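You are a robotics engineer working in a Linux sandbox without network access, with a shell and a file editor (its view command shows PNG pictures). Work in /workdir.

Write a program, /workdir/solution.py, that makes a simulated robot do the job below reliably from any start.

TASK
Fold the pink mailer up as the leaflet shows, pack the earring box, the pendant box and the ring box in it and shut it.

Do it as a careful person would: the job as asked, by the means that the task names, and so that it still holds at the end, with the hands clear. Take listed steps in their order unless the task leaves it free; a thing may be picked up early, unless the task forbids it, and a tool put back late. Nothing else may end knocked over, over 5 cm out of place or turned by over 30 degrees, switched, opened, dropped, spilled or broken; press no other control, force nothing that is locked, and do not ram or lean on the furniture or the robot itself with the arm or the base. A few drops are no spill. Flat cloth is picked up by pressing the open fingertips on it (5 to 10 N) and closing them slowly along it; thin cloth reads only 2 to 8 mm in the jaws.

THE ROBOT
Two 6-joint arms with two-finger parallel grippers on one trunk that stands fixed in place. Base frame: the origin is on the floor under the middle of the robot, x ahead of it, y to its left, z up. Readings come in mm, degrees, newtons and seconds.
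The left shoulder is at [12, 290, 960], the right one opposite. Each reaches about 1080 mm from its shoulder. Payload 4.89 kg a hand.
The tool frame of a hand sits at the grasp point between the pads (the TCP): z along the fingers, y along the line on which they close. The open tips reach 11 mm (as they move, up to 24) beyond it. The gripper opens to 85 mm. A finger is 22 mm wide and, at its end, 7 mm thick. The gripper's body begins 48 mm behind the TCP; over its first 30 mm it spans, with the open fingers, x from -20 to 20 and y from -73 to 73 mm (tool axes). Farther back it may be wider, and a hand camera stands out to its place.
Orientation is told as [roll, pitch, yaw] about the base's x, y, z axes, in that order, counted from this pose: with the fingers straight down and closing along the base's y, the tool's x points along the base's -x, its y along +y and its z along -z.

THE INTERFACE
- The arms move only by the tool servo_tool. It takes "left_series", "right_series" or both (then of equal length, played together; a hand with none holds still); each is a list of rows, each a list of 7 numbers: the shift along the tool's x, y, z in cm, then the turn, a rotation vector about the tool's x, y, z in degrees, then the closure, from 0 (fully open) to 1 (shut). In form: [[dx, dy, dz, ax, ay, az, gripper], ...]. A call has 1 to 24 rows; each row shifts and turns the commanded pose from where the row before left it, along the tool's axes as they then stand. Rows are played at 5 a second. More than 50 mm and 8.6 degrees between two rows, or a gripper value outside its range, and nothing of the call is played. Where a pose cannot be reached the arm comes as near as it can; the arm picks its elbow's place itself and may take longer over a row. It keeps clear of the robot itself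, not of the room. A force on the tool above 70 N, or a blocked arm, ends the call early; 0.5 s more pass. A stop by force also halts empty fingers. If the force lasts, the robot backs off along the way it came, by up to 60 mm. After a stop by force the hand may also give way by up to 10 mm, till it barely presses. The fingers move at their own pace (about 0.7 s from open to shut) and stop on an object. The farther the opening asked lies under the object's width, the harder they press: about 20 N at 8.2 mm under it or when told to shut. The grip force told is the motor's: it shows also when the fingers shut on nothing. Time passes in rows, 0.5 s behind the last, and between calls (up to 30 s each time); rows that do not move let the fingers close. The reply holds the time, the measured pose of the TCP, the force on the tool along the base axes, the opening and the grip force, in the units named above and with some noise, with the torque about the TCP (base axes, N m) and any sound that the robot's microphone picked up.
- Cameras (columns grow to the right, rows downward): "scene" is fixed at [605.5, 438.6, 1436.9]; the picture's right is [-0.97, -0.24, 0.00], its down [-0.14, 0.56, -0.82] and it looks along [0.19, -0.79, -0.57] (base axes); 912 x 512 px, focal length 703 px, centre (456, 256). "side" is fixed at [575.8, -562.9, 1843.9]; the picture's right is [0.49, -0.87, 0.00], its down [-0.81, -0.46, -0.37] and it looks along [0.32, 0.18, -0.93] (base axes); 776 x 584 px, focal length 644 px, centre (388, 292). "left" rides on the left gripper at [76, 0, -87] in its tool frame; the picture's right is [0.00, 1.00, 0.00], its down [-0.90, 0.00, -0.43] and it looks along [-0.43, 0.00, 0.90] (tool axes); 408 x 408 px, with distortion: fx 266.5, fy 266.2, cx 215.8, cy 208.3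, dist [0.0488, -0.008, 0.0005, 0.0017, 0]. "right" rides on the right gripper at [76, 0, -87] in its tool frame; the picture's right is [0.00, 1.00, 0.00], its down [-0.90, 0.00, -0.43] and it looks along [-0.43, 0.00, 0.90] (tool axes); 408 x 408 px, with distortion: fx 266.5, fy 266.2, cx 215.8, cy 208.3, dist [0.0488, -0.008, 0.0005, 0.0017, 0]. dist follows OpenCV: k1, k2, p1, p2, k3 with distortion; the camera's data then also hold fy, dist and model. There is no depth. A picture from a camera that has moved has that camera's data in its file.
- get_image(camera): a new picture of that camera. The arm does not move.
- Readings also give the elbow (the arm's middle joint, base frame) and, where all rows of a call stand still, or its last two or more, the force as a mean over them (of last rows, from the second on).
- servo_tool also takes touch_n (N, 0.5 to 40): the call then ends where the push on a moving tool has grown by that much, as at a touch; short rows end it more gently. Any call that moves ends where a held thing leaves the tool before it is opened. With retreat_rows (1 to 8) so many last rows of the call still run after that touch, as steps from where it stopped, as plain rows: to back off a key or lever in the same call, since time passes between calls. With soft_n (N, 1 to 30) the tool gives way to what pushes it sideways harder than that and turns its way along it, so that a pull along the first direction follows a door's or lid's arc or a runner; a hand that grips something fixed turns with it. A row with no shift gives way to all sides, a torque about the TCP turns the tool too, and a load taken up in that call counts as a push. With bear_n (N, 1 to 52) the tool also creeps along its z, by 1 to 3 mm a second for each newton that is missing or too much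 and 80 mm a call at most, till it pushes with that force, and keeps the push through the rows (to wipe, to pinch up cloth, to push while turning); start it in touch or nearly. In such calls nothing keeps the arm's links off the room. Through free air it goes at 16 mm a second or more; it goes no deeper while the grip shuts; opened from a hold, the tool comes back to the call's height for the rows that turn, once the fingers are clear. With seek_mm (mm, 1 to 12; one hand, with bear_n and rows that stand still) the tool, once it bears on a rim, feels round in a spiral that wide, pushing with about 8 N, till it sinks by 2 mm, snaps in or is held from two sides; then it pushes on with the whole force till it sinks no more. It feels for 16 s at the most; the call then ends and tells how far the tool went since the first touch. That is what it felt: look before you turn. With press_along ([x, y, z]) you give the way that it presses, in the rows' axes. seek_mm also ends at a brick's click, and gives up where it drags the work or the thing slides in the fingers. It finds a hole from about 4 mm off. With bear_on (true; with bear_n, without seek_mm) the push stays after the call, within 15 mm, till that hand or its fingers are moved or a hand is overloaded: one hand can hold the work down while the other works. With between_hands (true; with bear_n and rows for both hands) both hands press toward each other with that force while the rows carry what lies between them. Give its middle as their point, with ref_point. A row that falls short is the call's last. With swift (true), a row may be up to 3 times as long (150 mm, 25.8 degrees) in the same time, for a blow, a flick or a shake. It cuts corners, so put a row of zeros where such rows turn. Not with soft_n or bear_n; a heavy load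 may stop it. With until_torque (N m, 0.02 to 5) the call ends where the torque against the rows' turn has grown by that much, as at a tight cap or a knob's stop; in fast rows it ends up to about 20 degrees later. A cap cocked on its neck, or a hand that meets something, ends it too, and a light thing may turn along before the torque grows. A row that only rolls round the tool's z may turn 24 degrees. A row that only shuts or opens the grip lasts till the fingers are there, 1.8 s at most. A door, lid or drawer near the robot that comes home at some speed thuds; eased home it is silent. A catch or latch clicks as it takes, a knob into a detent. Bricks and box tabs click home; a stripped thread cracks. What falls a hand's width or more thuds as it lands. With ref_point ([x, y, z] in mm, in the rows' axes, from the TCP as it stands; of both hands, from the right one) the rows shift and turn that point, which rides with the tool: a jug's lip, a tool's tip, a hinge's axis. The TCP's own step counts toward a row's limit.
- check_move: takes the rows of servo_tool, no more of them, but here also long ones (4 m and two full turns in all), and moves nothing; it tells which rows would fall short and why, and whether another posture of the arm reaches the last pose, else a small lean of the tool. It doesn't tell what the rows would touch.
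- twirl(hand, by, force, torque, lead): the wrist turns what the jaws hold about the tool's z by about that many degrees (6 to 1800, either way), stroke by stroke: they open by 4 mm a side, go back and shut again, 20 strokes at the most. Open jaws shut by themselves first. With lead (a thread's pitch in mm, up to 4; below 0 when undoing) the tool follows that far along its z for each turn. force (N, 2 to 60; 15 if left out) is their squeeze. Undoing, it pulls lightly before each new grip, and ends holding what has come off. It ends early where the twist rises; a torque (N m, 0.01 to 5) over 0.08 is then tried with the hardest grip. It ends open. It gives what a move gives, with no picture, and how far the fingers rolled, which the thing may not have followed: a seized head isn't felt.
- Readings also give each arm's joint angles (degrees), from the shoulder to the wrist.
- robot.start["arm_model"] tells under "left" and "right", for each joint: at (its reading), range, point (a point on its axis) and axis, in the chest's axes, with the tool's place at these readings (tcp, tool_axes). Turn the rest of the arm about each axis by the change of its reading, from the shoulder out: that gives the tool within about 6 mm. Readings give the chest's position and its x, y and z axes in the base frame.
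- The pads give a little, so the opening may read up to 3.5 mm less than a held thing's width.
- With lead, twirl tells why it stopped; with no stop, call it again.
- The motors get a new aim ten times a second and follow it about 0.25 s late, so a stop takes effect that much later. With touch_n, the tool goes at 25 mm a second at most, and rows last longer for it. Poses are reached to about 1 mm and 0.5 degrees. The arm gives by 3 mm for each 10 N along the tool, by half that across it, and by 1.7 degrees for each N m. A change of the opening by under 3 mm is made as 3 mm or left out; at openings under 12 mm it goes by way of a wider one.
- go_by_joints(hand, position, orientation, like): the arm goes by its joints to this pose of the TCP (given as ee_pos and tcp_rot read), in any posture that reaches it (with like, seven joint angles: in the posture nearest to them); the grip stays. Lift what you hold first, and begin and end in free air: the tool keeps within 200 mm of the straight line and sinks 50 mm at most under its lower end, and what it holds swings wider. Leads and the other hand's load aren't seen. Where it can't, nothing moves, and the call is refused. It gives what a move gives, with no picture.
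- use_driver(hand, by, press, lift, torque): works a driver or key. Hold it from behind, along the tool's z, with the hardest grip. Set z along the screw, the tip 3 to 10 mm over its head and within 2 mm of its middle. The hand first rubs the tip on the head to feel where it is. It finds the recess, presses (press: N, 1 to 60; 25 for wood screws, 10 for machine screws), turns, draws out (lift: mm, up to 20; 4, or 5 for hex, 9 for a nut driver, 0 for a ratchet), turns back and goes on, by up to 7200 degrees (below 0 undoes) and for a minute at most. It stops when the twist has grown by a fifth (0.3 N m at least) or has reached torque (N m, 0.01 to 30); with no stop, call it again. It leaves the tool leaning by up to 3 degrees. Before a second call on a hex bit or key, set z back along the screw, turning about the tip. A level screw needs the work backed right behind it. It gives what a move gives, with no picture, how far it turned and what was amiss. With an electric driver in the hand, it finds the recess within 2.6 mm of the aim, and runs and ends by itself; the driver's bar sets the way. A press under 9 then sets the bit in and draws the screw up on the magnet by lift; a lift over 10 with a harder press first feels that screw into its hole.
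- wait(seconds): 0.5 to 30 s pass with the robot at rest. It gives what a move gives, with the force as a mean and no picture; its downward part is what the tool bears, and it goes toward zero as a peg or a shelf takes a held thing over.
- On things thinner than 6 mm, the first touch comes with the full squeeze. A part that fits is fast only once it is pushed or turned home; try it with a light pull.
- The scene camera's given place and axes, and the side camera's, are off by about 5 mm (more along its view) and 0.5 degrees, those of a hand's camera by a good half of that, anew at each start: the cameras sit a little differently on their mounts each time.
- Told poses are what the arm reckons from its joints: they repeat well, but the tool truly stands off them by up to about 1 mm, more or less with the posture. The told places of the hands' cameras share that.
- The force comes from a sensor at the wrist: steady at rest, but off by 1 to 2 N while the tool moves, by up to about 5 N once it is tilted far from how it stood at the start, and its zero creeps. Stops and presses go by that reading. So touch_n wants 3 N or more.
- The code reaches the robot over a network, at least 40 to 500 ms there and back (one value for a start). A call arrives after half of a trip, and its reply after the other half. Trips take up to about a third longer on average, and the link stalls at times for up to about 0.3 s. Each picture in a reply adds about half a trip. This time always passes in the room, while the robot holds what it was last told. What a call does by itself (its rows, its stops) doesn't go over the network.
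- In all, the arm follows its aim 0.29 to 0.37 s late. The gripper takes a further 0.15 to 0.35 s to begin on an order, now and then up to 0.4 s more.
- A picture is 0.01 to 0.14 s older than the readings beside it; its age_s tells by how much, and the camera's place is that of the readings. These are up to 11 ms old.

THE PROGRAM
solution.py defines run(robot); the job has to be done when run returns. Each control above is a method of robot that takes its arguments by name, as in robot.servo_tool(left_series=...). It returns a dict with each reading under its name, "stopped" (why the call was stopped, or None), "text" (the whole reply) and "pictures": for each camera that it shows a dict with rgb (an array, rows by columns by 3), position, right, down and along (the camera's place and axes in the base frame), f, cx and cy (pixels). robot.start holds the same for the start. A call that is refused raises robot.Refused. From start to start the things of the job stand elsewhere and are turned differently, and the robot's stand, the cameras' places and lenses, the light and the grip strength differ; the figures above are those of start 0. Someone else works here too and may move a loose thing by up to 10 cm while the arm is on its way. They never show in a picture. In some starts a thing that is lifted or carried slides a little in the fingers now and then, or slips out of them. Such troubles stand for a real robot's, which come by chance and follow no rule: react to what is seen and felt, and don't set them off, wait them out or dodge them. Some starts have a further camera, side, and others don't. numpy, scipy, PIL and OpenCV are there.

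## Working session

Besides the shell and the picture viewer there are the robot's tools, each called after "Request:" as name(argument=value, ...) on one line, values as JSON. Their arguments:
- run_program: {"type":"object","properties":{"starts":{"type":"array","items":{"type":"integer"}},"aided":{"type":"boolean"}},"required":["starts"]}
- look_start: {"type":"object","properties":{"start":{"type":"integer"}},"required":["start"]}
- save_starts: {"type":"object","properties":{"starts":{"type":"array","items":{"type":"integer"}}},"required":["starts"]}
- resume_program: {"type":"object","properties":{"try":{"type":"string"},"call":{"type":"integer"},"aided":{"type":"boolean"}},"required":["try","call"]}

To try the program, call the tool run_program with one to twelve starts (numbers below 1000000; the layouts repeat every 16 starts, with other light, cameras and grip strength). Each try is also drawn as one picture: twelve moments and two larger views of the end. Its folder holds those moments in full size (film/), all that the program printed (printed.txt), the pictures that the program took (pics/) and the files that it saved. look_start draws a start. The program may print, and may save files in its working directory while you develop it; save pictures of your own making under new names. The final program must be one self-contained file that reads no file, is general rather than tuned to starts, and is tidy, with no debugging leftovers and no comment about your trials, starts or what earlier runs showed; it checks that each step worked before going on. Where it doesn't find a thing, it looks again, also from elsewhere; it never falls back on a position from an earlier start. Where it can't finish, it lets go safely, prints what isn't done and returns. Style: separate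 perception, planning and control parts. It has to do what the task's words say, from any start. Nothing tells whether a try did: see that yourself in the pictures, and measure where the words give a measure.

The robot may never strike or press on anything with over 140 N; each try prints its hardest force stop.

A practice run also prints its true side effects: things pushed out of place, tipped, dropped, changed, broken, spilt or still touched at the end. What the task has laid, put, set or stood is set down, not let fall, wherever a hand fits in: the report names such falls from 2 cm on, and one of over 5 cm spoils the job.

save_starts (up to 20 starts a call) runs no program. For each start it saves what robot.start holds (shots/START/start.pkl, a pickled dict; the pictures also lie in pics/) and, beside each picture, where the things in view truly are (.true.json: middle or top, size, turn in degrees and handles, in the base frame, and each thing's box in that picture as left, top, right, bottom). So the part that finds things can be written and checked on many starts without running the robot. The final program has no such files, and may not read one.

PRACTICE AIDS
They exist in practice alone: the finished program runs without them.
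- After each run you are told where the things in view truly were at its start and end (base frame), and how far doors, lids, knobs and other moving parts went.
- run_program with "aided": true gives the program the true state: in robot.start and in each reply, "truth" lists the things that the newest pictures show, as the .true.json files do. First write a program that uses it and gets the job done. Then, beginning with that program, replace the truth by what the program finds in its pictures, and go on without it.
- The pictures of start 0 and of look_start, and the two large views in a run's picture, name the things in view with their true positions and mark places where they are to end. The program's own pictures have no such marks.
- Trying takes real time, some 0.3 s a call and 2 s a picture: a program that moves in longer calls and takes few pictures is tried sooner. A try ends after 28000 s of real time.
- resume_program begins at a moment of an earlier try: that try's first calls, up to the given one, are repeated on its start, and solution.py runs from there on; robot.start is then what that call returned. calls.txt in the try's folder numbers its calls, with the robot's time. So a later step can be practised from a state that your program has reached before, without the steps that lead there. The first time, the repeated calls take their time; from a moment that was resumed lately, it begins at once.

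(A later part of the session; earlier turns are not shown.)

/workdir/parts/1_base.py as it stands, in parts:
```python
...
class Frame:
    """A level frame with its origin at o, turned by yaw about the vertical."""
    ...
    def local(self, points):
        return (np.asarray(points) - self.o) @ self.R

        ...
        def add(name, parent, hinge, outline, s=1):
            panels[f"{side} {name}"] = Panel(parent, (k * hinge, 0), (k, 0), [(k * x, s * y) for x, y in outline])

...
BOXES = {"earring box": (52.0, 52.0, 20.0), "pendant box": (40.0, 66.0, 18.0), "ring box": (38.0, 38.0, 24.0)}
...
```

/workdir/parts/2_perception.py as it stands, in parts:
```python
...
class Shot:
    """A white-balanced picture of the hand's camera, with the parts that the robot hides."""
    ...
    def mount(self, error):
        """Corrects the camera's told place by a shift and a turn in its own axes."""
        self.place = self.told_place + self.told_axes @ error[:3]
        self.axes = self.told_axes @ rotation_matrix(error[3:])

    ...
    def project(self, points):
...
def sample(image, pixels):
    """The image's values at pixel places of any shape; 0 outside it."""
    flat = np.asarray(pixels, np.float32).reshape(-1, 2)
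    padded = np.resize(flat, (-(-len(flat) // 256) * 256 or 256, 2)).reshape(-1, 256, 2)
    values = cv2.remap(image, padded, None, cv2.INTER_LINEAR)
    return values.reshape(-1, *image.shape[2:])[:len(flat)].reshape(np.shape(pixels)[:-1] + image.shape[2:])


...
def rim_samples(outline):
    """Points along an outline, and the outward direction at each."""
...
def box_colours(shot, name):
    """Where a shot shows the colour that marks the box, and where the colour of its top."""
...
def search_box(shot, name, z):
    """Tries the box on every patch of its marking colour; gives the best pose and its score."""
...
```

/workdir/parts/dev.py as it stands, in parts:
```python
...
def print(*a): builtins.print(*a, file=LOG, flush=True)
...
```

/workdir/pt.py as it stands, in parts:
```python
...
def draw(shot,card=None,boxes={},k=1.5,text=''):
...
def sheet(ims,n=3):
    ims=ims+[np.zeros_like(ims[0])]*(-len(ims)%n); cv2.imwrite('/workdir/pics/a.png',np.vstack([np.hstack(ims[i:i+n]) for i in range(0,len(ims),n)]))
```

Request:
resume_program(try="077_start37", call=482, aided=true)

```text
start 37: the program ran to its end; ended at 1176 s after 56 calls; force stops 0; side effects: none; picture: runs/078_start37/film.png
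truly, at the start (base frame, mm): pink mailer middle [727.0, -462.0, 741.0], turned -44.0 degrees; earring box middle [926.0, -197.0, 750.0], turned 85.0 degrees; pink mailer inside top [729.0, -459.0, 743.0], turned -44.0 degrees; pendant box middle [826.0, -88.0, 749.0], turned -93.0 degrees; ring box middle [796.0, -208.0, 752.0], turned -172.0 degrees; polish jar middle [705.0, 15.0, 760.0], turned -90.0 degrees; cleaner bottle middle [705.0, -42.0, 773.0], turned -90.0 degrees; wax stick middle [763.0, 15.0, 763.0], turned -90.0 degrees; ear back tin middle [767.0, -42.0, 760.0], turned -90.0 degrees; dusting brush middle [815.0, 15.0, 772.0], turned -90.0 degrees; yellow cloth middle [831.0, 178.0, 756.0], its own corners [[731.0, 209.0, 752.0], [751.0, 140.0, 752.0], [916.0, 164.0, 741.0], [904.0, 260.0, 741.0]], 29% lying open; buffing block middle [843.0, -42.0, 758.0], turned -90.0 degrees; pink mailer left front ear middle [604.0, -443.0, 741.0], turned to -0.0 degrees (shut 90.0, open 0.0); pink mailer front wall middle [676.0, -514.0, 741.0], turned to 0.0 degrees (shut 90.0, open 0.0); pink mailer left outer wall middle [650.0, -387.0, 741.0], turned to -0.0 degrees (shut 90.0, open 0.0); pink mailer left wall top middle [630.0, -368.0, 741.0], turned to -0.0 degrees (shut 90.0, open 0.0)
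truly, at the end (base frame, mm): pink mailer middle [662.0, -344.0, 741.0], turned -90.0 degrees; earring box middle [663.0, -384.0, 753.0], turned 91.0 degrees; pink mailer inside top [666.0, -344.0, 743.0], turned -90.0 degrees; pendant box middle [663.0, -298.0, 752.0], turned -89.0 degrees; ring box middle [664.0, -338.0, 755.0], turned 180.0 degrees; pink mailer right wall top middle [663.0, -425.0, 790.0], turned to 90.1 degrees (shut 90.0, open 0.0); pink mailer right lid wing middle [663.0, -415.0, 770.0], turned to 95.3 degrees (shut 90.0, open 0.0); pink mailer right front ear middle [634.0, -425.0, 764.0], turned to 89.4 degrees (shut 90.0, open 0.0); pink mailer right outer wall middle [663.0, -428.0, 766.0], turned to 89.4 degrees (shut 90.0, open 0.0); pink mailer right inner wall middle [663.0, -421.0, 766.0], turned to 89.1 degrees (shut 90.0, open 0.0); pink mailer lid middle [663.0, -344.0, 787.0], turned to 91.4 degrees (shut 90.0, open 0.0); pink mailer right back ear middle [690.0, -424.0, 764.0], turned to 89.4 degrees (shut 90.0, open 0.0); pink mailer front wall middle [613.0, -345.0, 765.0], turned to 89.2 degrees (shut 90.0, open 0.0); pink mailer tuck flap middle [616.0, -345.0, 765.0], turned to 88.0 degrees (shut 90.0, open 0.0); pink mailer back wall middle [711.0, -344.0, 766.0], turned to 91.3 degrees (shut 90.0, open 0.0); pink mailer left wall top middle [662.0, -264.0, 790.0], turned to 87.2 degrees (shut 90.0, open 0.0)
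truly, parts that move: pink mailer left front ear turns from 90 (shut) to 0 (open) degrees: -0 at the start, -0 to 168.9 on the way, 89.4 at the end; pink mailer front wall turns from 90 (shut) to 0 (open) degrees: 0 at the start, -0.1 to 89.8 on the way, 89.2 at the end; pink mailer left outer wall turns from 90 (shut) to 0 (open) degrees: -0 at the start, -0.1 to 90.6 on the way, 89.4 at the end; pink mailer left wall top turns from 90 (shut) to 0 (open) degrees: -0 at the start, -0 to 98.7 on the way, 87.2 at the end; pink mailer left inner wall turns from 90 (shut) to 0 (open) degrees: 0 at the start, 0 to 109.1 on the way, 91.9 at the end; pink mailer right front ear turns from 90 (shut) to 0 (open) degrees: -0 at the start, -0 to 169 on the way, 89.4 at the end; pink mailer left back ear turns from 90 (shut) to 0 (open) degrees: 0 at the start, 0 to 168.8 on the way, 89.4 at the end; pink mailer right outer wall turns from 90 (shut) to 0 (open) degrees: -0 at the start, -0.1 to 90.5 on the way, 89.4 at the end
```

```bash
cd /workdir; cat > lg.sh <<'E'
#!/bin/bash
# lg.sh run [from-pattern]
sed -n "/${2:-.}/,\$p" runs/$1*/log.txt | sed 's/ t0 err \[[^]]*\] [-0-9.]*//; s/\.0\([], ]\)/\1/g; s/\([0-9]\)\.\([] ]\)/\1\2/g; s/  */ /g; s/\[ /[/g; s/, 75[0-9]\]/]/g; s/, 741//; s/ liw=[0-9(]*)//; s/ lwt=[0-9(]*)//' | cut -c1-${3:-170}
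E
chmod +x lg.sh; ./lg.sh 078
```

```text
== 12 shutting the lid call 482 
484 pk (662, -340, -89, 0) lid=-1 flap=63 ea[663, -380]91 pe[662, -294]-89 ri[664, -334]-180
487 pk (662, -340, -89, 0) lid=-1 flap=63 ea[663, -380]91 pe[662, -294]-89 ri[664, -334]-180
488 card 0.84 [662 -340] -89 lid=-1(-2) | earr [40 0] 0 | pend [-46 1] 0 | ring [-6 2] -1
490 pk (662, -340, -89, 0) lid=-1 flap=63 ea[663, -380]91 pe[662, -294]-89 ri[664, -334]-180
492 pk (662, -340, -89, 0) lid=-1 flap=63 ea[663, -380]91 pe[662, -294]-89 ri[664, -334]-180 | l [-121.6 -10.1 105.9] F[-0.4 1.5 -1 ] o0.0
494 pk (662, -340, -89, 0) lid=-1 flap=63 ea[663, -380]91 pe[662, -294]-89 ri[664, -334]-180 | l [-101.7 -9.9 72.7] F[0 -0.1 -0.1] o0.0
496 pk (662, -341, -89, 0) lid=-1 flap=63 ea[663, -381]91 pe[662, -295]-89 ri[664, -335]-180 | l [-101.8 -9.6 65.6] F[-0.1 0.1 0.3] o0.0
498 pk (662, -341, -89, 0) lid=-1 flap=63 ea[663, -381]91 pe[662, -295]-89 ri[664, -335]-180 | l [-103.2 -9.1 63 ] F[-2.9 5 18.1] o0.0
500 pk (662, -341, -89, 0) lid=-1 flap=63 ea[663, -381]91 pe[662, -295]-89 ri[664, -335]-180 | l [-103.3 -8.8 62.6] F[-3 5.6 20 ] o0 | r [-0.4 41.3 204.5] F[-0.9 0.7 -1.8
502 pk (662, -341, -89, 0) lid=-1 flap=63 ea[663, -381]91 pe[662, -295]-89 ri[664, -336]-180 | l [-103.1 -8.7 62.6] F[-2.8 5 20.2] o0 | r [0.2 42.6 184.2] F[-0.6 -0.2 -0.
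504 pk (662, -342, -89, 0) lid=3 flap=78 ea[663, -382]91 pe[663, -296]-89 ri[664, -336]-180 | l [-102.9 -8.6 62.6] F[-2.1 4.5 19.3] o0 | r [0.8 32 173.6] F[-0.3 1.1 1.7] 
506 pk (662, -342, -89, 0) lid=15 flap=83 ea[663, -382]91 pe[663, -296]-89 ri[664, -336]-180 | l [-103.3 -8.5 62.3] F[-1.4 5.6 20.6] o0 | r [0.5 6.8 159.4] F[1.5 -0.7 1.5
508 pk (662, -342, -90, 0) lid=25 flap=89 ea[663, -382]91 pe[662, -296]-90 ri[664, -336]180 | l [-103.2 -8.5 62.1] F[-0.9 5.3 19.6] o0 | r [0.6 -5.4 145.2] F[0.6 -0.2 2.1
510 pk (662, -342, -90, 0) lid=32 flap=99 ea[663, -382]91 pe[663, -296]-90 ri[664, -336]180 | l [-103.5 -8.4 61.6] F[-1.1 5.2 19.7] o0 | r [0.6 -10.7 130.5] F[-0.2 -1.4 4
512 pk (662, -342, -90, 0) lid=39 flap=108 ea[663, -382]91 pe[663, -296]-90 ri[664, -337]180 | l [-103.4 -8.3 61.6] F[-0.7 4.6 19.8] o0 | r [0.7 -15.6 119.8] F[-1.7 -0.2 
514 pk (662, -343, -90, 0) lid=46 flap=117 ea[663, -383]91 pe[663, -297]-89 ri[664, -337]180 | l [-103.3 -8.3 61.6] F[-0.8 5 19.7] o0 | r [0.8 -22.4 110.3] F[-2.5 -1.3 5.
516 pk (662, -343, -90, 0) lid=53 flap=120 ea[663, -383]91 pe[663, -297]-89 ri[664, -337]180 | l [-103.3 -8.2 61.5] F[-1 5.3 20 ] o0 | r [0.6 -28.2 100.5] F[-2.6 -1.4 6.4
518 pk (662, -343, -90, 0) lid=60 flap=119 ea[663, -383]91 pe[663, -297]-89 ri[664, -337]-180 | l [-103.2 -8.2 61.5] F[-0.8 5 19.9] o0 | r [0.7 -33.5 90.7] F[-3.8 -2 7 ] 
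520 pk (662, -343, -90, 0) lid=68 flap=118 ea[663, -383]91 pe[663, -297]-89 ri[664, -337]-180 | l [-103.1 -8.1 61.4] F[-0.5 5.1 19.7] o0 | r [0.5 -36.3 81.9] F[-4.2 -1.3 
522 pk (662, -343, -90, 0) lid=74 flap=101 ea[663, -383]91 pe[663, -297]-89 ri[664, -337]180 | l [-103.3 -8 61.1] F[-1.5 5.3 19.9] o0 | r [0.2 -39.4 81.1] F[1 -1 3.7] o36
524 pk (662, -343, -90, 0) lid=91 flap=88 ea[663, -383]91 pe[663, -297]-90 ri[664, -338]180 | l [-103.3 -7.9 61 ] F[-1 4.9 20 ] o0 | r [0.5 -35.4 70.4] F[0.5 -0.9 1.3] o3
526 pk (662, -344, -90, 0) lid=91 flap=88 ea[663, -384]91 pe[663, -298]-90 ri[664, -338]180 | l [-103.2 -7.9 60.9] F[-0.9 4.6 19.4] o0 | r [0.8 -35.7 149.9] F[0 -0.3 -0.3
528 pk (662, -344, -90, 0) lid=91 flap=88 ea[663, -384]91 pe[663, -298]-90 ri[664, -338]180 | l [-103.6 -7.8 60.3] F[-1.4 5.3 19.7] o0.0
530 pk (662, -344, -90, 0) lid=91 flap=88 ea[663, -384]91 pe[663, -298]-89 ri[664, -338]180 | l [-138.5 -8.9 145.6] F[0.3 0.1 -0.6] o0.0
532 pk (662, -344, -90, 0) lid=91 flap=88 ea[663, -384]91 pe[663, -298]-89 ri[664, -338]180
534 pk (662, -344, -90, 0) lid=91 flap=88 ea[663, -384]91 pe[663, -298]-89 ri[664, -338]180
537 pk (662, -344, -90, 0) lid=91 flap=88 ea[663, -384]91 pe[663, -298]-89 ri[664, -338]180
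538 card 0.90 [662 -344] -90 lid=91(116) | earr [40 1] 1 | pend [-46 1] 1 | ring [-6 2] 0
```

```bash
cd /workdir; for s in 32 40; do echo "--- $s"; ./lg.sh 077_start$s '== 11' 150 | head -34; done
```

```text
--- 32
== 11 packing the boxes call 348 
350 card 0.98 [707 -337] -93
368 card 0.96 [707 -337] -93 | earr [11 1] 0
375 card 0.97 [707 -337] -93 | earr [42 1] 1
391 card 0.95 [707 -337] -93 | earr [42 1] 1 | pend [-33 0] 1
398 card 0.98 [707 -337] -93 | earr [42 1] 1 | pend [-49 0] 0
412 card 0.97 [707 -337] -93 | earr [42 1] 1 | pend [-49 0] 0 | ring [-6 2] 0
424 card 0.96 [707 -334] -93 | earr [39 1] 1 | pend [-47 1] 0 | ring [-6 2] 0
436 card 0.96 [707 -333] -93 | earr [37 1] 1 | pend [-47 1] 0 | ring [-8 2] 1
448 card 0.97 [707 -329] -93 | earr [38 1] 1 | pend [-46 2] 0 | ring [-7 2] 1
460 card 0.98 [707 -328] -93 | earr [37 1] 0 | pend [-47 2] 0 | ring [-8 2] 0
472 card 0.98 [706 -326] -93 | earr [37 1] 0 | pend [-47 2] 0 | ring [-8 3] 0
484 card 0.97 [705 -324] -93 | earr [37 1] 0 | pend [-47 2] 0 | ring [-8 2] 0
496 card 0.96 [705 -323] -93 | earr [37 -0] 0 | pend [-47 1] 0 | ring [-8 2] 0
508 card 0.98 [703 -323] -93 | earr [37 -0] 0 | pend [-47 1] 0 | ring [-8 2] 0
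520 card 0.97 [703 -322] -93 | earr [37 -0] 0 | pend [-47 1] 0 | ring [-8 2] 0
532 card 0.98 [702 -320] -93 | earr [37 -0] 0 | pend [-46 2] 0 | ring [-8 2] 0
544 card 0.98 [701 -320] -93 | earr [36 -0] 0 | pend [-47 2] 0 | ring [-8 3] 0
556 card 0.95 [701 -319] -93 | earr [37 -0] 0 | pend [-47 2] 0 | ring [-8 2] 0
568 card 0.96 [701 -316] -93 | earr [37 -0] 0 | pend [-47 2] 0 | ring [-8 3] 0
580 card 0.98 [702 -314] -93 | earr [37 -0] 0 | pend [-47 2] 0 | ring [-8 2] 0
590 TROUBLE the boxes could not be set in a row ['pack_boxes']
597 card 0.88 [702 -312] -93 | earr [37 -0] 0 | pend [-47 2] 0 | ring [-8 2] 0
599 card 0.97 [702 -312] -93 | earr [37 -0] 0 | pend [-47 2] 0 | ring [-8 2] 0
611 card 0.97 [702 -313] -93 | earr [37 -0] 0 | pend [-47 2] 0 | ring [-8 2] 0
623 card 0.97 [701 -314] -93 | earr [36 -0] 0 | pend [-47 3] 0 | ring [-9 3] 0
635 card 0.97 [701 -314] -93 | earr [36 -0] -1 | pend [-48 1] -1 | ring [-9 2] -1
647 card 0.97 [701 -311] -94 | earr [37 1] 0 | pend [-47 1] 0 | ring [-8 1] 0
659 card 0.96 [700 -309] -94 | earr [37 2] 0 | pend [-47 2] 0 | ring [-8 2] 0
671 card 0.96 [700 -309] -94 | earr [36 1] 0 | pend [-48 2] 0 | ring [-9 2] 0
683 card 0.97 [700 -306] -94 | earr [36 1] 0 | pend [-48 2] 0 | ring [-9 1] 0
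683 earr 0.52 [696.8 -342.2] (array([-1.2, -0.2]), -0.5) 0
695 card 0.98 [700 -305] -94 | earr [36 -0] 0 | pend [-48 2] 0 | ring [-9 1] 0
707 card 0.97 [700 -304] -94 | earr [36 1] 0 | pend [-47 2] 0 | ring [-8 2] 0
--- 40
== 11 packing the boxes call 359 
361 card 0.94 [652 -337] -91 
379 card 0.97 [652 -337] -91 | earr [10 2] 0
386 card 0.93 [652 -337] -91 | earr [42 2] 0
392 pend 0.69 [781 -701.2] (array([-3 , -2.2]), -1.0) 0
394 card 0.91 [652 -337] -91 | earr [42 2] 0
394 earr 0.53 [652.2 -378 ] (array([-0.8, 1 ]), 0.5) 0
420 card 0.95 [652 -337] -91 | earr [42 2] 0 | pend [-33 1] 0
427 card 0.95 [652 -337] -91 | earr [42 2] 0 | pend [-48 1] 1
475 earr 0.60 [691.2 -390 ] (array([1.2, 0 ]), 0.0) 0
478 TROUBLE the earring box could not be put aside ['pack_boxes', 'park_box']
485 card 0.83 [696 -344] -86 flap=52(66) | earr [47 -3] -3 | pend [-47 1] 1
487 card 0.93 [696 -344] -86 flap=52(66) | earr [47 -3] -3 | pend [-47 1] 1
487 earr 0.57 [695.8 -390 ] (array([-0.2, 1 ]), 0.0) 0
501 card 0.88 [696 -344] -86 flap=52(66) | earr [47 -3] -3 | pend [-47 1] 1 | ring [-4 1] 0
513 card 0.73 [695 -339] -86 flap=52(66) | earr [46 -3] -4 | pend [-42 2] 1 | ring [-1 2] 1
525 card 0.89 [695 -336] -86 flap=52(66) | earr [45 -4] -4 | pend [-40 1] 1 | ring [-1 1] 1
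537 card 0.86 [694 -334] -86 flap=52(66) | earr [45 -3] -3 | pend [-40 2] 1 | ring [-1 2] 1
549 card 0.70 [693 -332] -86 flap=52(66) | earr [45 -3] -3 | pend [-40 2] 0 | ring [-1 2] 0
549 earr 0.59 [693 -377.2] (array([0 , -0.2]), 0.5) 0
561 card 0.87 [693 -332] -86 flap=52(66) | earr [44 -3] -2 | pend [-41 2] 0 | ring [-2 1] 0
561 earr 0.45 [693 -375.2] (array([0 , 0.8]), 0.0) 0
573 card 0.87 [692 -329] -86 flap=52(66) | earr [44 -2] -1 | pend [-41 2] 0 | ring [-2 2] 0
585 card 0.89 [692 -326] -86 flap=53(66) | earr [44 -3] -1 | pend [-40 2] 0 | ring [-1 1] 0
597 card 0.65 [692 -323] -86 flap=53(66) | earr [44 -2] 0 | pend [-40 2] 0 | ring [-1 2] 0
609 card 0.90 [691 -325] -86 flap=53(66) | earr [43 -2] 0 | pend [-41 3] 0 | ring [-2 2] 0
615 card 0.90 [692 -325] -86 flap=53(66) | earr [43 -3] 0 | pend [-41 2] 0 | ring [-2 1] 0
621 card 0.91 [692 -325] -86 flap=53(66) | earr [43 -2] 0 | pend [-41 2] 0 | ring [-2 1] 0
633 card 0.66 [691 -323] -86 flap=53(66) | earr [43 -2] 0 | pend [-41 2] 0 | ring [-2 1] 0
645 card 0.64 [690 -322] -86 flap=53(66) | earr [43 -2] 0 | pend [-41 2] 0 | ring [-2 2] 0
645 earr 0.52 [691.2 -365.2] (array([0.2, -0.2]), -0.5) 0
657 card 0.69 [689 -318] -86 flap=53(66) | earr [44 -2] 0 | pend [-40 2] 0 | ring [-1 2] 0
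657 earr 0.51 [690.8 -362 ] (array([0.8, 0 ]), 0.5) 0
669 card 0.69 [689 -317] -86 flap=53(66) | earr [43 -2] 0 | pend [-41 2] 0 | ring [-2 2] 0
```

```bash
cd /workdir; cat > t_in.py <<'E'
from pt import *
import sys
def mk(x):
    s=Shot(x['pic'],x['spheres']); s.mount(x['mount']); return s
def inside_shots(pattern='07[0-9]*'):
    for f in sorted(glob.glob(f'runs/{pattern}/rec.pkl')):
        for x in pickle.load(open(f,'rb')):
            if 'look_inside' in x['line'] and x['truth'] and 'pink mailer' in x['truth'] and 'box' in x: yield f.split('/')[1],x
if __name__=='__main__':
    ims=[]
    for r,x in inside_shots('077_start40'):
        if x['call'] in (386,427,561):
            s=mk(x); b,sc=search_box(s,'earring box',742.9); ims.append(draw(s,None,{'earring box':b},1,f"{x['call']} {sc:.2f}"))
            m,t=box_colours(s,'earring box'); ims.append((np.dstack([t,t,np.maximum(m,t*.5)])*255).astype(np.uint8))
    sheet(ims[0::2]+ims[1::2])
E
python3 t_in.py
```

```text
(no output)
```

View /workdir/pics/a.png

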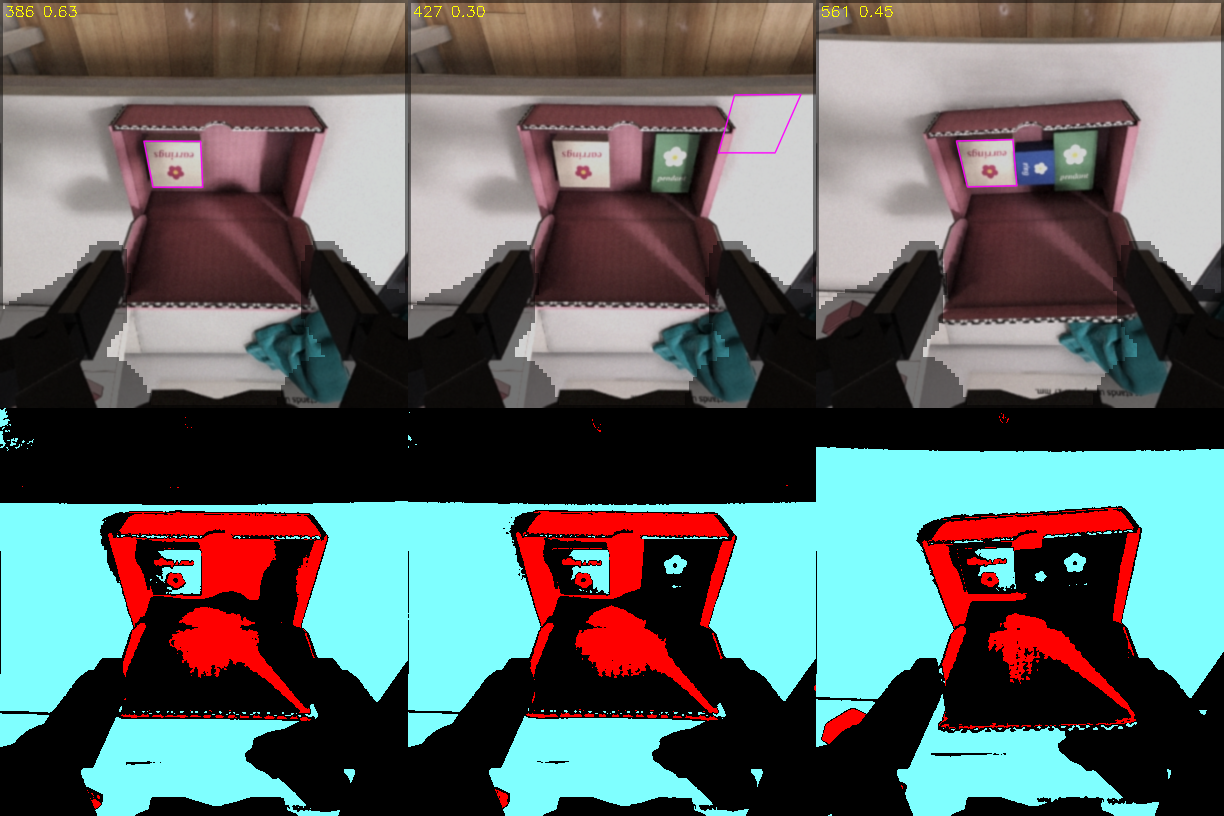

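```bash
cd /workdir; cat > t_in2.py <<'E'
from t_in import *
seen=set()
for r,x in inside_shots():
    T=x['truth']; m=T['pink mailer']; f=Frame(*m['centre'][:2],740,m['yaw'])
    if r in seen or not all(n in T and abs(f.local(T[n]['centre'])[:2]).max()<70 for n in list(BOXES)[:2]) : continue
    seen.add(r); s=mk(x); e=T['earring box']; b=Frame(*e['centre'][:2],742.9,e['yaw'])
    rim,nn=rim_samples([(-22,-22),(22,-22),(22,22),(-22,22)]); px=s.project(np.array([b(*p,20) for p in rim]))
    fl=s.project(np.array([f(xx,yy,3) for xx in range(-20,10,4) for yy in range(-30,40,5)]))
    q=lambda im,p:np.percentile(sample(im.astype(np.float32),p),(3,50,97)).round(2)
    print(r[4:],'E red',q(s.red,px),'blue',q(s.blue,px),'br',q(s.bright,px),'floor red',q(s.red,fl),'br',q(s.bright,fl))
E
python3 t_in2.py
```

```text
start11 E red [0.02 0.05 0.08] blue [-0.08 -0.06 -0.05] br [0.67 0.97 1.18] floor red [-0.29  0.31  0.4 ] br [0.12 0.62 0.81]
start6 E red [-0.    0.08  0.1 ] blue [-0.09 -0.08 -0.04] br [0.78 0.92 1.  ] floor red [-0.23  0.31  0.38] br [0.12 0.61 0.78]
start12 E red [0.03 0.06 0.09] blue [-0.1  -0.08 -0.05] br [0.66 0.89 1.07] floor red [-0.28  0.32  0.39] br [0.14 0.55 0.73]
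start14 E red [0.02 0.04 0.07] blue [-0.08 -0.06 -0.04] br [0.68 0.91 1.06] floor red [-0.27  0.31  0.4 ] br [0.12 0.6  0.78]
start19 E red [0.02 0.05 0.08] blue [-0.11 -0.08 -0.04] br [0.71 0.83 1.09] floor red [-0.27  0.31  0.39] br [0.09 0.52 0.76]
start23 E red [0.02 0.06 0.1 ] blue [-0.11 -0.09 -0.05] br [0.74 0.85 1.09] floor red [-0.26  0.33  0.42] br [0.11 0.53 0.77]
start9 E red [0.02 0.05 0.07] blue [-0.09 -0.07 -0.06] br [0.68 0.84 1.  ] floor red [-0.28  0.3   0.37] br [0.08 0.53 0.69]
start32 E red [0.02 0.06 0.08] blue [-0.1  -0.08 -0.04] br [0.69 0.86 1.  ] floor red [-0.23  0.31  0.42] br [0.11 0.6  0.73]
start33 E red [0.03 0.06 0.09] blue [-0.1  -0.08 -0.06] br [0.64 0.86 1.05] floor red [-0.28  0.32  0.36] br [0.12 0.54 0.73]
start34 E red [0.02 0.05 0.07] blue [-0.07 -0.07 -0.05] br [0.69 0.82 0.97] floor red [-0.27  0.3   0.38] br [0.12 0.55 0.69]
start36 E red [0.02 0.05 0.09] blue [-0.12 -0.1  -0.05] br [0.67 0.82 1.04] floor red [-0.26  0.32  0.42] br [0.11 0.51 0.71]
start37 E red [0.01 0.05 0.07] blue [-0.09 -0.08 -0.02] br [0.74 0.94 1.03] floor red [-0.25  0.29  0.39] br [0.16 0.64 0.78]
start40 E red [-0.    0.07  0.11] blue [-0.06 -0.05 -0.  ] br [0.78 1.   1.  ] floor red [-0.22  0.31  0.41] br [0.13 0.69 0.82]
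start42 E red [0.02 0.06 0.09] blue [-0.1  -0.08 -0.06] br [0.73 0.86 1.03] floor red [-0.26  0.33  0.42] br [0.1  0.53 0.72]
start45 E red [-0.01  0.05  0.08] blue [-0.1  -0.08 -0.03] br [0.7  0.83 1.04] floor red [-0.25  0.29  0.37] br [0.09 0.54 0.79]
start47 E red [0.01 0.04 0.07] blue [-0.07 -0.06 -0.02] br [0.74 0.95 1.12] floor red [-0.27  0.28  0.4 ] br [0.13 0.64 0.83]
```

```bash
cd /workdir; grep -H -i 'thud\|tick\|knock' runs/07[0-7]*/log.txt | cut -c6-150 | head -20; grep -h -o 'o [0-9.]* .*' runs/07[0-7]*/log.txt | sed 's/^o [0-9.]* *//; s/row [0-9]* //' | sort | uniq -c | sort -rn | head; for r in runs/077*; do echo $r $(grep '^==' $r/log.txt | awk '{for(i=1;i<=NF;i++) if($i=="call") printf "%d ", $(i+1)-p; for(i=1;i<=NF;i++) if($i=="call") p=$(i+1)}'); done
```

```text
     75 
     37 held thing left the tool 
     32 click
      8 held thing left the too 
      8 force on the tool change 
runs/077_start32 0 19 39 45 27 35 29 22 29 27 40 36
runs/077_start33 0 19 45 44 27 35 29 22 26 26 40 36 143
runs/077_start34 0 19 53 52 27 35 29 22 30 27 40 36 76
runs/077_start36 0 19 38 59 27 35 29 22 28 26 40 18 102
runs/077_start37 0 19 45 51 27 35 29 22 71 27 40 36 80
runs/077_start40 0 19 39 52 27 35 29 22 51 27 40 18
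runs/077_start42 0 19 39 54 27 35 29 22 27 26 40 36 76
runs/077_start45 0 19 49 49 27 35 29 22 49 28 40 36 144
runs/077_start47 0 19 46 58 27 35 29 22 27 27 40 36 76
```

```bash
cd /workdir; ./lg.sh 077_start33 '== 11' 130 | sed -n '1,/== 12/p' | cut -c1-130; ./lg.sh 077_start45 '== 11' 130 | sed -n '1,/== 12/p'| tail -8; ./lg.sh 077_start37 '== 7' 130 | sed -n '1,/== 8/p';  ./lg.sh 077_start45 '== 7' 130 | sed -n '1,/== 8/p'; ./lg.sh 077_start40 '== 7' 130 | sed -n '1,/== 8/p'
```

```text
== 11 packing the boxes call 349 
351 card 0.97 [656 -332] -93
369 card 0.97 [656 -332] -93 | earr [9 2] -1
376 card 0.97 [656 -332] -93 | earr [41 3] 0
383 card 0.96 [656 -332] -93 | earr [44 2] 0
399 card 0.96 [656 -332] -93 | earr [44 2] 0 | pend [-33 1] 0
406 card 0.97 [656 -332] -93 | earr [44 2] 0 | pend [-49 1] 0
420 card 0.96 [656 -332] -93 | earr [44 2] 0 | pend [-49 1] 0 | ring [-7 2] -1
432 card 0.98 [656 -327] -93 | earr [43 3] 0 | pend [-47 3] -1 | ring [-7 2] -1
444 card 0.97 [656 -329] -93 | earr [42 2] 0 | pend [-45 2] -1 | ring [-6 2] -1
456 card 0.97 [656 -328] -93 | earr [40 3] -1 | pend [-44 3] -1 | ring [-5 2] -1
468 card 0.97 [655 -328] -93 | earr [40 3] -1 | pend [-44 3] -1 | ring [-5 2] -1
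480 card 0.96 [654 -326] -93 | earr [40 3] -1 | pend [-44 3] -1 | ring [-5 2] -1
492 card 0.95 [654 -325] -94 | earr [40 4] 0 | pend [-44 2] 0 | ring [-5 2] 0
== 12 shutting the lid call 492 
 449 r [729 -636.2 804.2] F [0.9 -0.5 -0.8] o 12.2 row 10 held thing left the too 
454 card 0.92 [658 -339] -92 | earr [42 1] 0
482 card 0.93 [658 -339] -92 | earr [42 2] 0 | pend [-33 3] 0
489 card 0.94 [658 -339] -92 | earr [42 2] 0 | pend [-48 2] 0
503 card 0.95 [658 -339] -92 | earr [42 2] 0 | pend [-48 2] 0 | ring [-7 3] -1
515 card 0.93 [658 -338] -92 | earr [41 2] 0 | pend [-44 3] 0 | ring [-5 3] 0
527 card 0.96 [658 -337] -92 | earr [40 2] 0 | pend [-44 3] 0 | ring [-5 3] 0
== 12 shutting the lid call 527 
== 7 rolling the left wall over call 228 
234 card 0.83 [652 -336] -91 bw=87(87) fw=43(44) lid=-8(0)
237 card 0.78 [652 -336] -91 bw=90(87) fw=43(44) lid=-12(0)
239 card 0.78 [652 -336] -91 bw=91(88) fw=43(44) lid=-14(0)
241 card 0.80 [653 -336] -91 bw=91(87) fw=43(45) lid=-14(0)
248 card 0.89 [655 -336] -91 bw=48(48) fw=43(43) rbe=80(89)
254 card 0.78 [655 -336] -91 bw=49(50) fw=43(44) rbe=80(89)
259 card 0.77 [655 -336] -91 bw=49(50) fw=43(44) rbe=80(89)
261 card 0.77 [655 -336] -91 bw=49(50) fw=43(45) rbe=80(89)
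263 card 0.78 [655 -336] -91 bw=49(50) fw=43(45) rbe=80(89)
270 card 0.87 [655 -336] -91 bw=49(48) fw=43(43) rbe=80(89)
280 card 0.85 [655 -336] -91 bw=87(86) fw=87(88) lid=-6(0) rbe=80(89)
 290 l [657.8 -259.4 816.9] F [-1.1 -0.9 13 ] o 0 click
299 card 0.77 [659 -342] -90 rbe=80(89) row=36(42)
== 8 rolling the right wall over call 299 
== 7 rolling the left wall over call 230 
237 card 0.80 [651 -338] -91 bw=86(85) fw=44(42) lid=-6(0)
240 card 0.80 [651 -338] -91 bw=89(86) fw=44(44) lid=-11(0)
244 card 0.81 [651 -337] -91 bw=89(86) fw=44(44) lid=-10(0)
246 card 0.72 [651 -337] -91 bw=89(86) fw=44(44) lid=-11(0)
253 card 0.89 [651 -338] -91 bw=48(47) fw=44(44) rbe=82(88)
260 card 0.88 [652 -338] -91 t1 err [-0.9 -0.6] -0.6 bw=86(86) fw=87(87) lid=-6(0) rbe=82(88)
 270 l [655.4 -261 815.8] F [-1.2 1.1 10.6] o 0 click
279 card 0.78 [657 -341] -91 rbe=80(88) rfe=84(89) row=36(42)
== 8 rolling the right wall over call 279 
== 7 rolling the left wall over call 223 
230 card 0.84 [650 -337] -91 bw=88(88) fw=44(45) lid=-9(-0)
232 card 0.76 [650 -337] -91 bw=90(88) fw=44(46) lid=-12(-0)
238 card 0.80 [651 -337] -91 bw=90(88) fw=44(45) lid=-13(-0)
242 card 0.80 [651 -337] -91 bw=92(89) fw=44(46) lid=-16(-0)
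249 card 0.87 [651 -337] -91 bw=49(48) fw=44(44) lid=-4(-0) rbe=81(89)
255 card 0.85 [651 -337] -91 bw=87(87) fw=89(89) lid=-7(-0) rbe=82(89)
 265 l [654.9 -259.7 816.2] F [-2.1 -0.1 15 ] o 0 click
274 card 0.81 [652 -339] -90 lid=-5(-0) rbe=80(89) row=34(42)
== 8 rolling the right wall over call 274 
```

```bash
cd /workdir; cat > t_cl.py <<'E'
from t_in import *
ims=[]
for r,calls in (('077_start37',(228,234,254,280)),('077_start45',(237,)),('077_start40',(230,))):
    for x in pickle.load(open(f'runs/{r}/rec.pkl','rb')):
        if x['call'] in calls:
            s=mk(x); T=x['truth']; ims.append(draw(s,None,{},1,f"{r[-2:]} {x['call']}"))
            print(r,x['call'],{k[12:]:v['now'] for k,v in T.items() if 'now' in v and ('right' in k and 'ear' in k or k[12:] in('back wall','front wall'))}, x.get('card') and {k:round(v,1) for k,v in x['card'][2].items() if 'right' in k and 'ear' in k or k in('back wall','front wall')})
sheet(ims)
E
python3 t_cl.py; for r in runs/07[03]* runs/077*; do echo $r $(./lg.sh ${r#runs/} . | grep -B3 -m1 '== [67] roll' | grep -o '[bf]w=[0-9]*([0-9]*)' | tr '\n' ' ') '->' $(./lg.sh ${r#runs/} '== [67] roll' | grep -m1 card| grep -o '[bf]w=[0-9]*([0-9]*)' | tr '\n' ' '); done
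```

```text
077_start37 228 {'right front ear': 89.3, 'right back ear': 89.8, 'front wall': 43.4, 'back wall': 37.7} {'front wall': np.float64(43.3), 'back wall': np.float64(38.1), 'right back ear': 89, 'right front ear': 89}
077_start37 234 {'right back ear': 89.2, 'right front ear': 88.9, 'back wall': 87.4, 'front wall': 43.4} {'front wall': np.float64(43.7), 'back wall': np.float64(86.8), 'right back ear': 89, 'right front ear': 89}
077_start37 254 {'right back ear': 79.5, 'right front ear': 88.6, 'back wall': 48.8, 'front wall': 43.4} {'front wall': np.float64(43.7), 'back wall': np.float64(49.7), 'right back ear': 89, 'right front ear': 89}
077_start37 280 {'right back ear': 80.4, 'right front ear': 89.4, 'back wall': 86.7, 'front wall': 87.3} {'front wall': np.float64(87.6), 'back wall': np.float64(86.2), 'right back ear': 89, 'right front ear': 89}
077_start45 237 {'right back ear': 87.9, 'right front ear': 89.0, 'back wall': 86.3, 'front wall': 44.0} {'front wall': np.float64(41.9), 'back wall': np.float64(85.3), 'right back ear': np.float64(88.0), 'right front ear': 89}
077_start40 230 {'right back ear': 88.6, 'right front ear': 90.0, 'back wall': 87.6, 'front wall': 44.4} {'front wall': np.float64(45.2), 'back wall': np.float64(87.5), 'right back ear': 89, 'right front ear': 89}
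runs/070_start11 bw=35(35) fw=41(41) -> bw=81(81) fw=81(83)
runs/070_start15 ->
runs/070_start3 ->
runs/070_start4 ->
runs/070_start6 bw=36(37) fw=44(44) -> bw=85(85) fw=86(85)
runs/070_start7 ->
runs/073_start12 bw=34(34) fw=43(44) -> bw=86(85) fw=87(87)
runs/073_start14 bw=35(35) fw=44(45) -> bw=87(86) fw=89(89)
runs/073_start19 bw=37(36) fw=44(45) -> bw=88(88) fw=90(90)
runs/073_start23 bw=36(36) fw=44(45) -> bw=87(84) fw=87(88)
runs/073_start31 ->
runs/073_start9 bw=35(35) fw=44(44) -> bw=87(86) fw=88(88)
runs/077_start32 fw=45(45) -> bw=87(87) fw=88(88)
runs/077_start33 fw=44(44) -> bw=86(85) fw=88(88)
runs/077_start34 fw=44(44) -> bw=85(85) fw=88(88)
runs/077_start36 fw=43(43) -> bw=87(84) fw=87(87)
runs/077_start37 fw=43(43) -> bw=87(87) fw=43(44)
runs/077_start40 fw=44(45) -> bw=88(88) fw=44(45)
runs/077_start42 fw=45(45) -> bw=88(88) fw=88(89)
runs/077_start45 fw=44(44) -> bw=86(85) fw=44(42)
runs/077_start47 fw=44(45) -> bw=88(88) fw=89(89)
```

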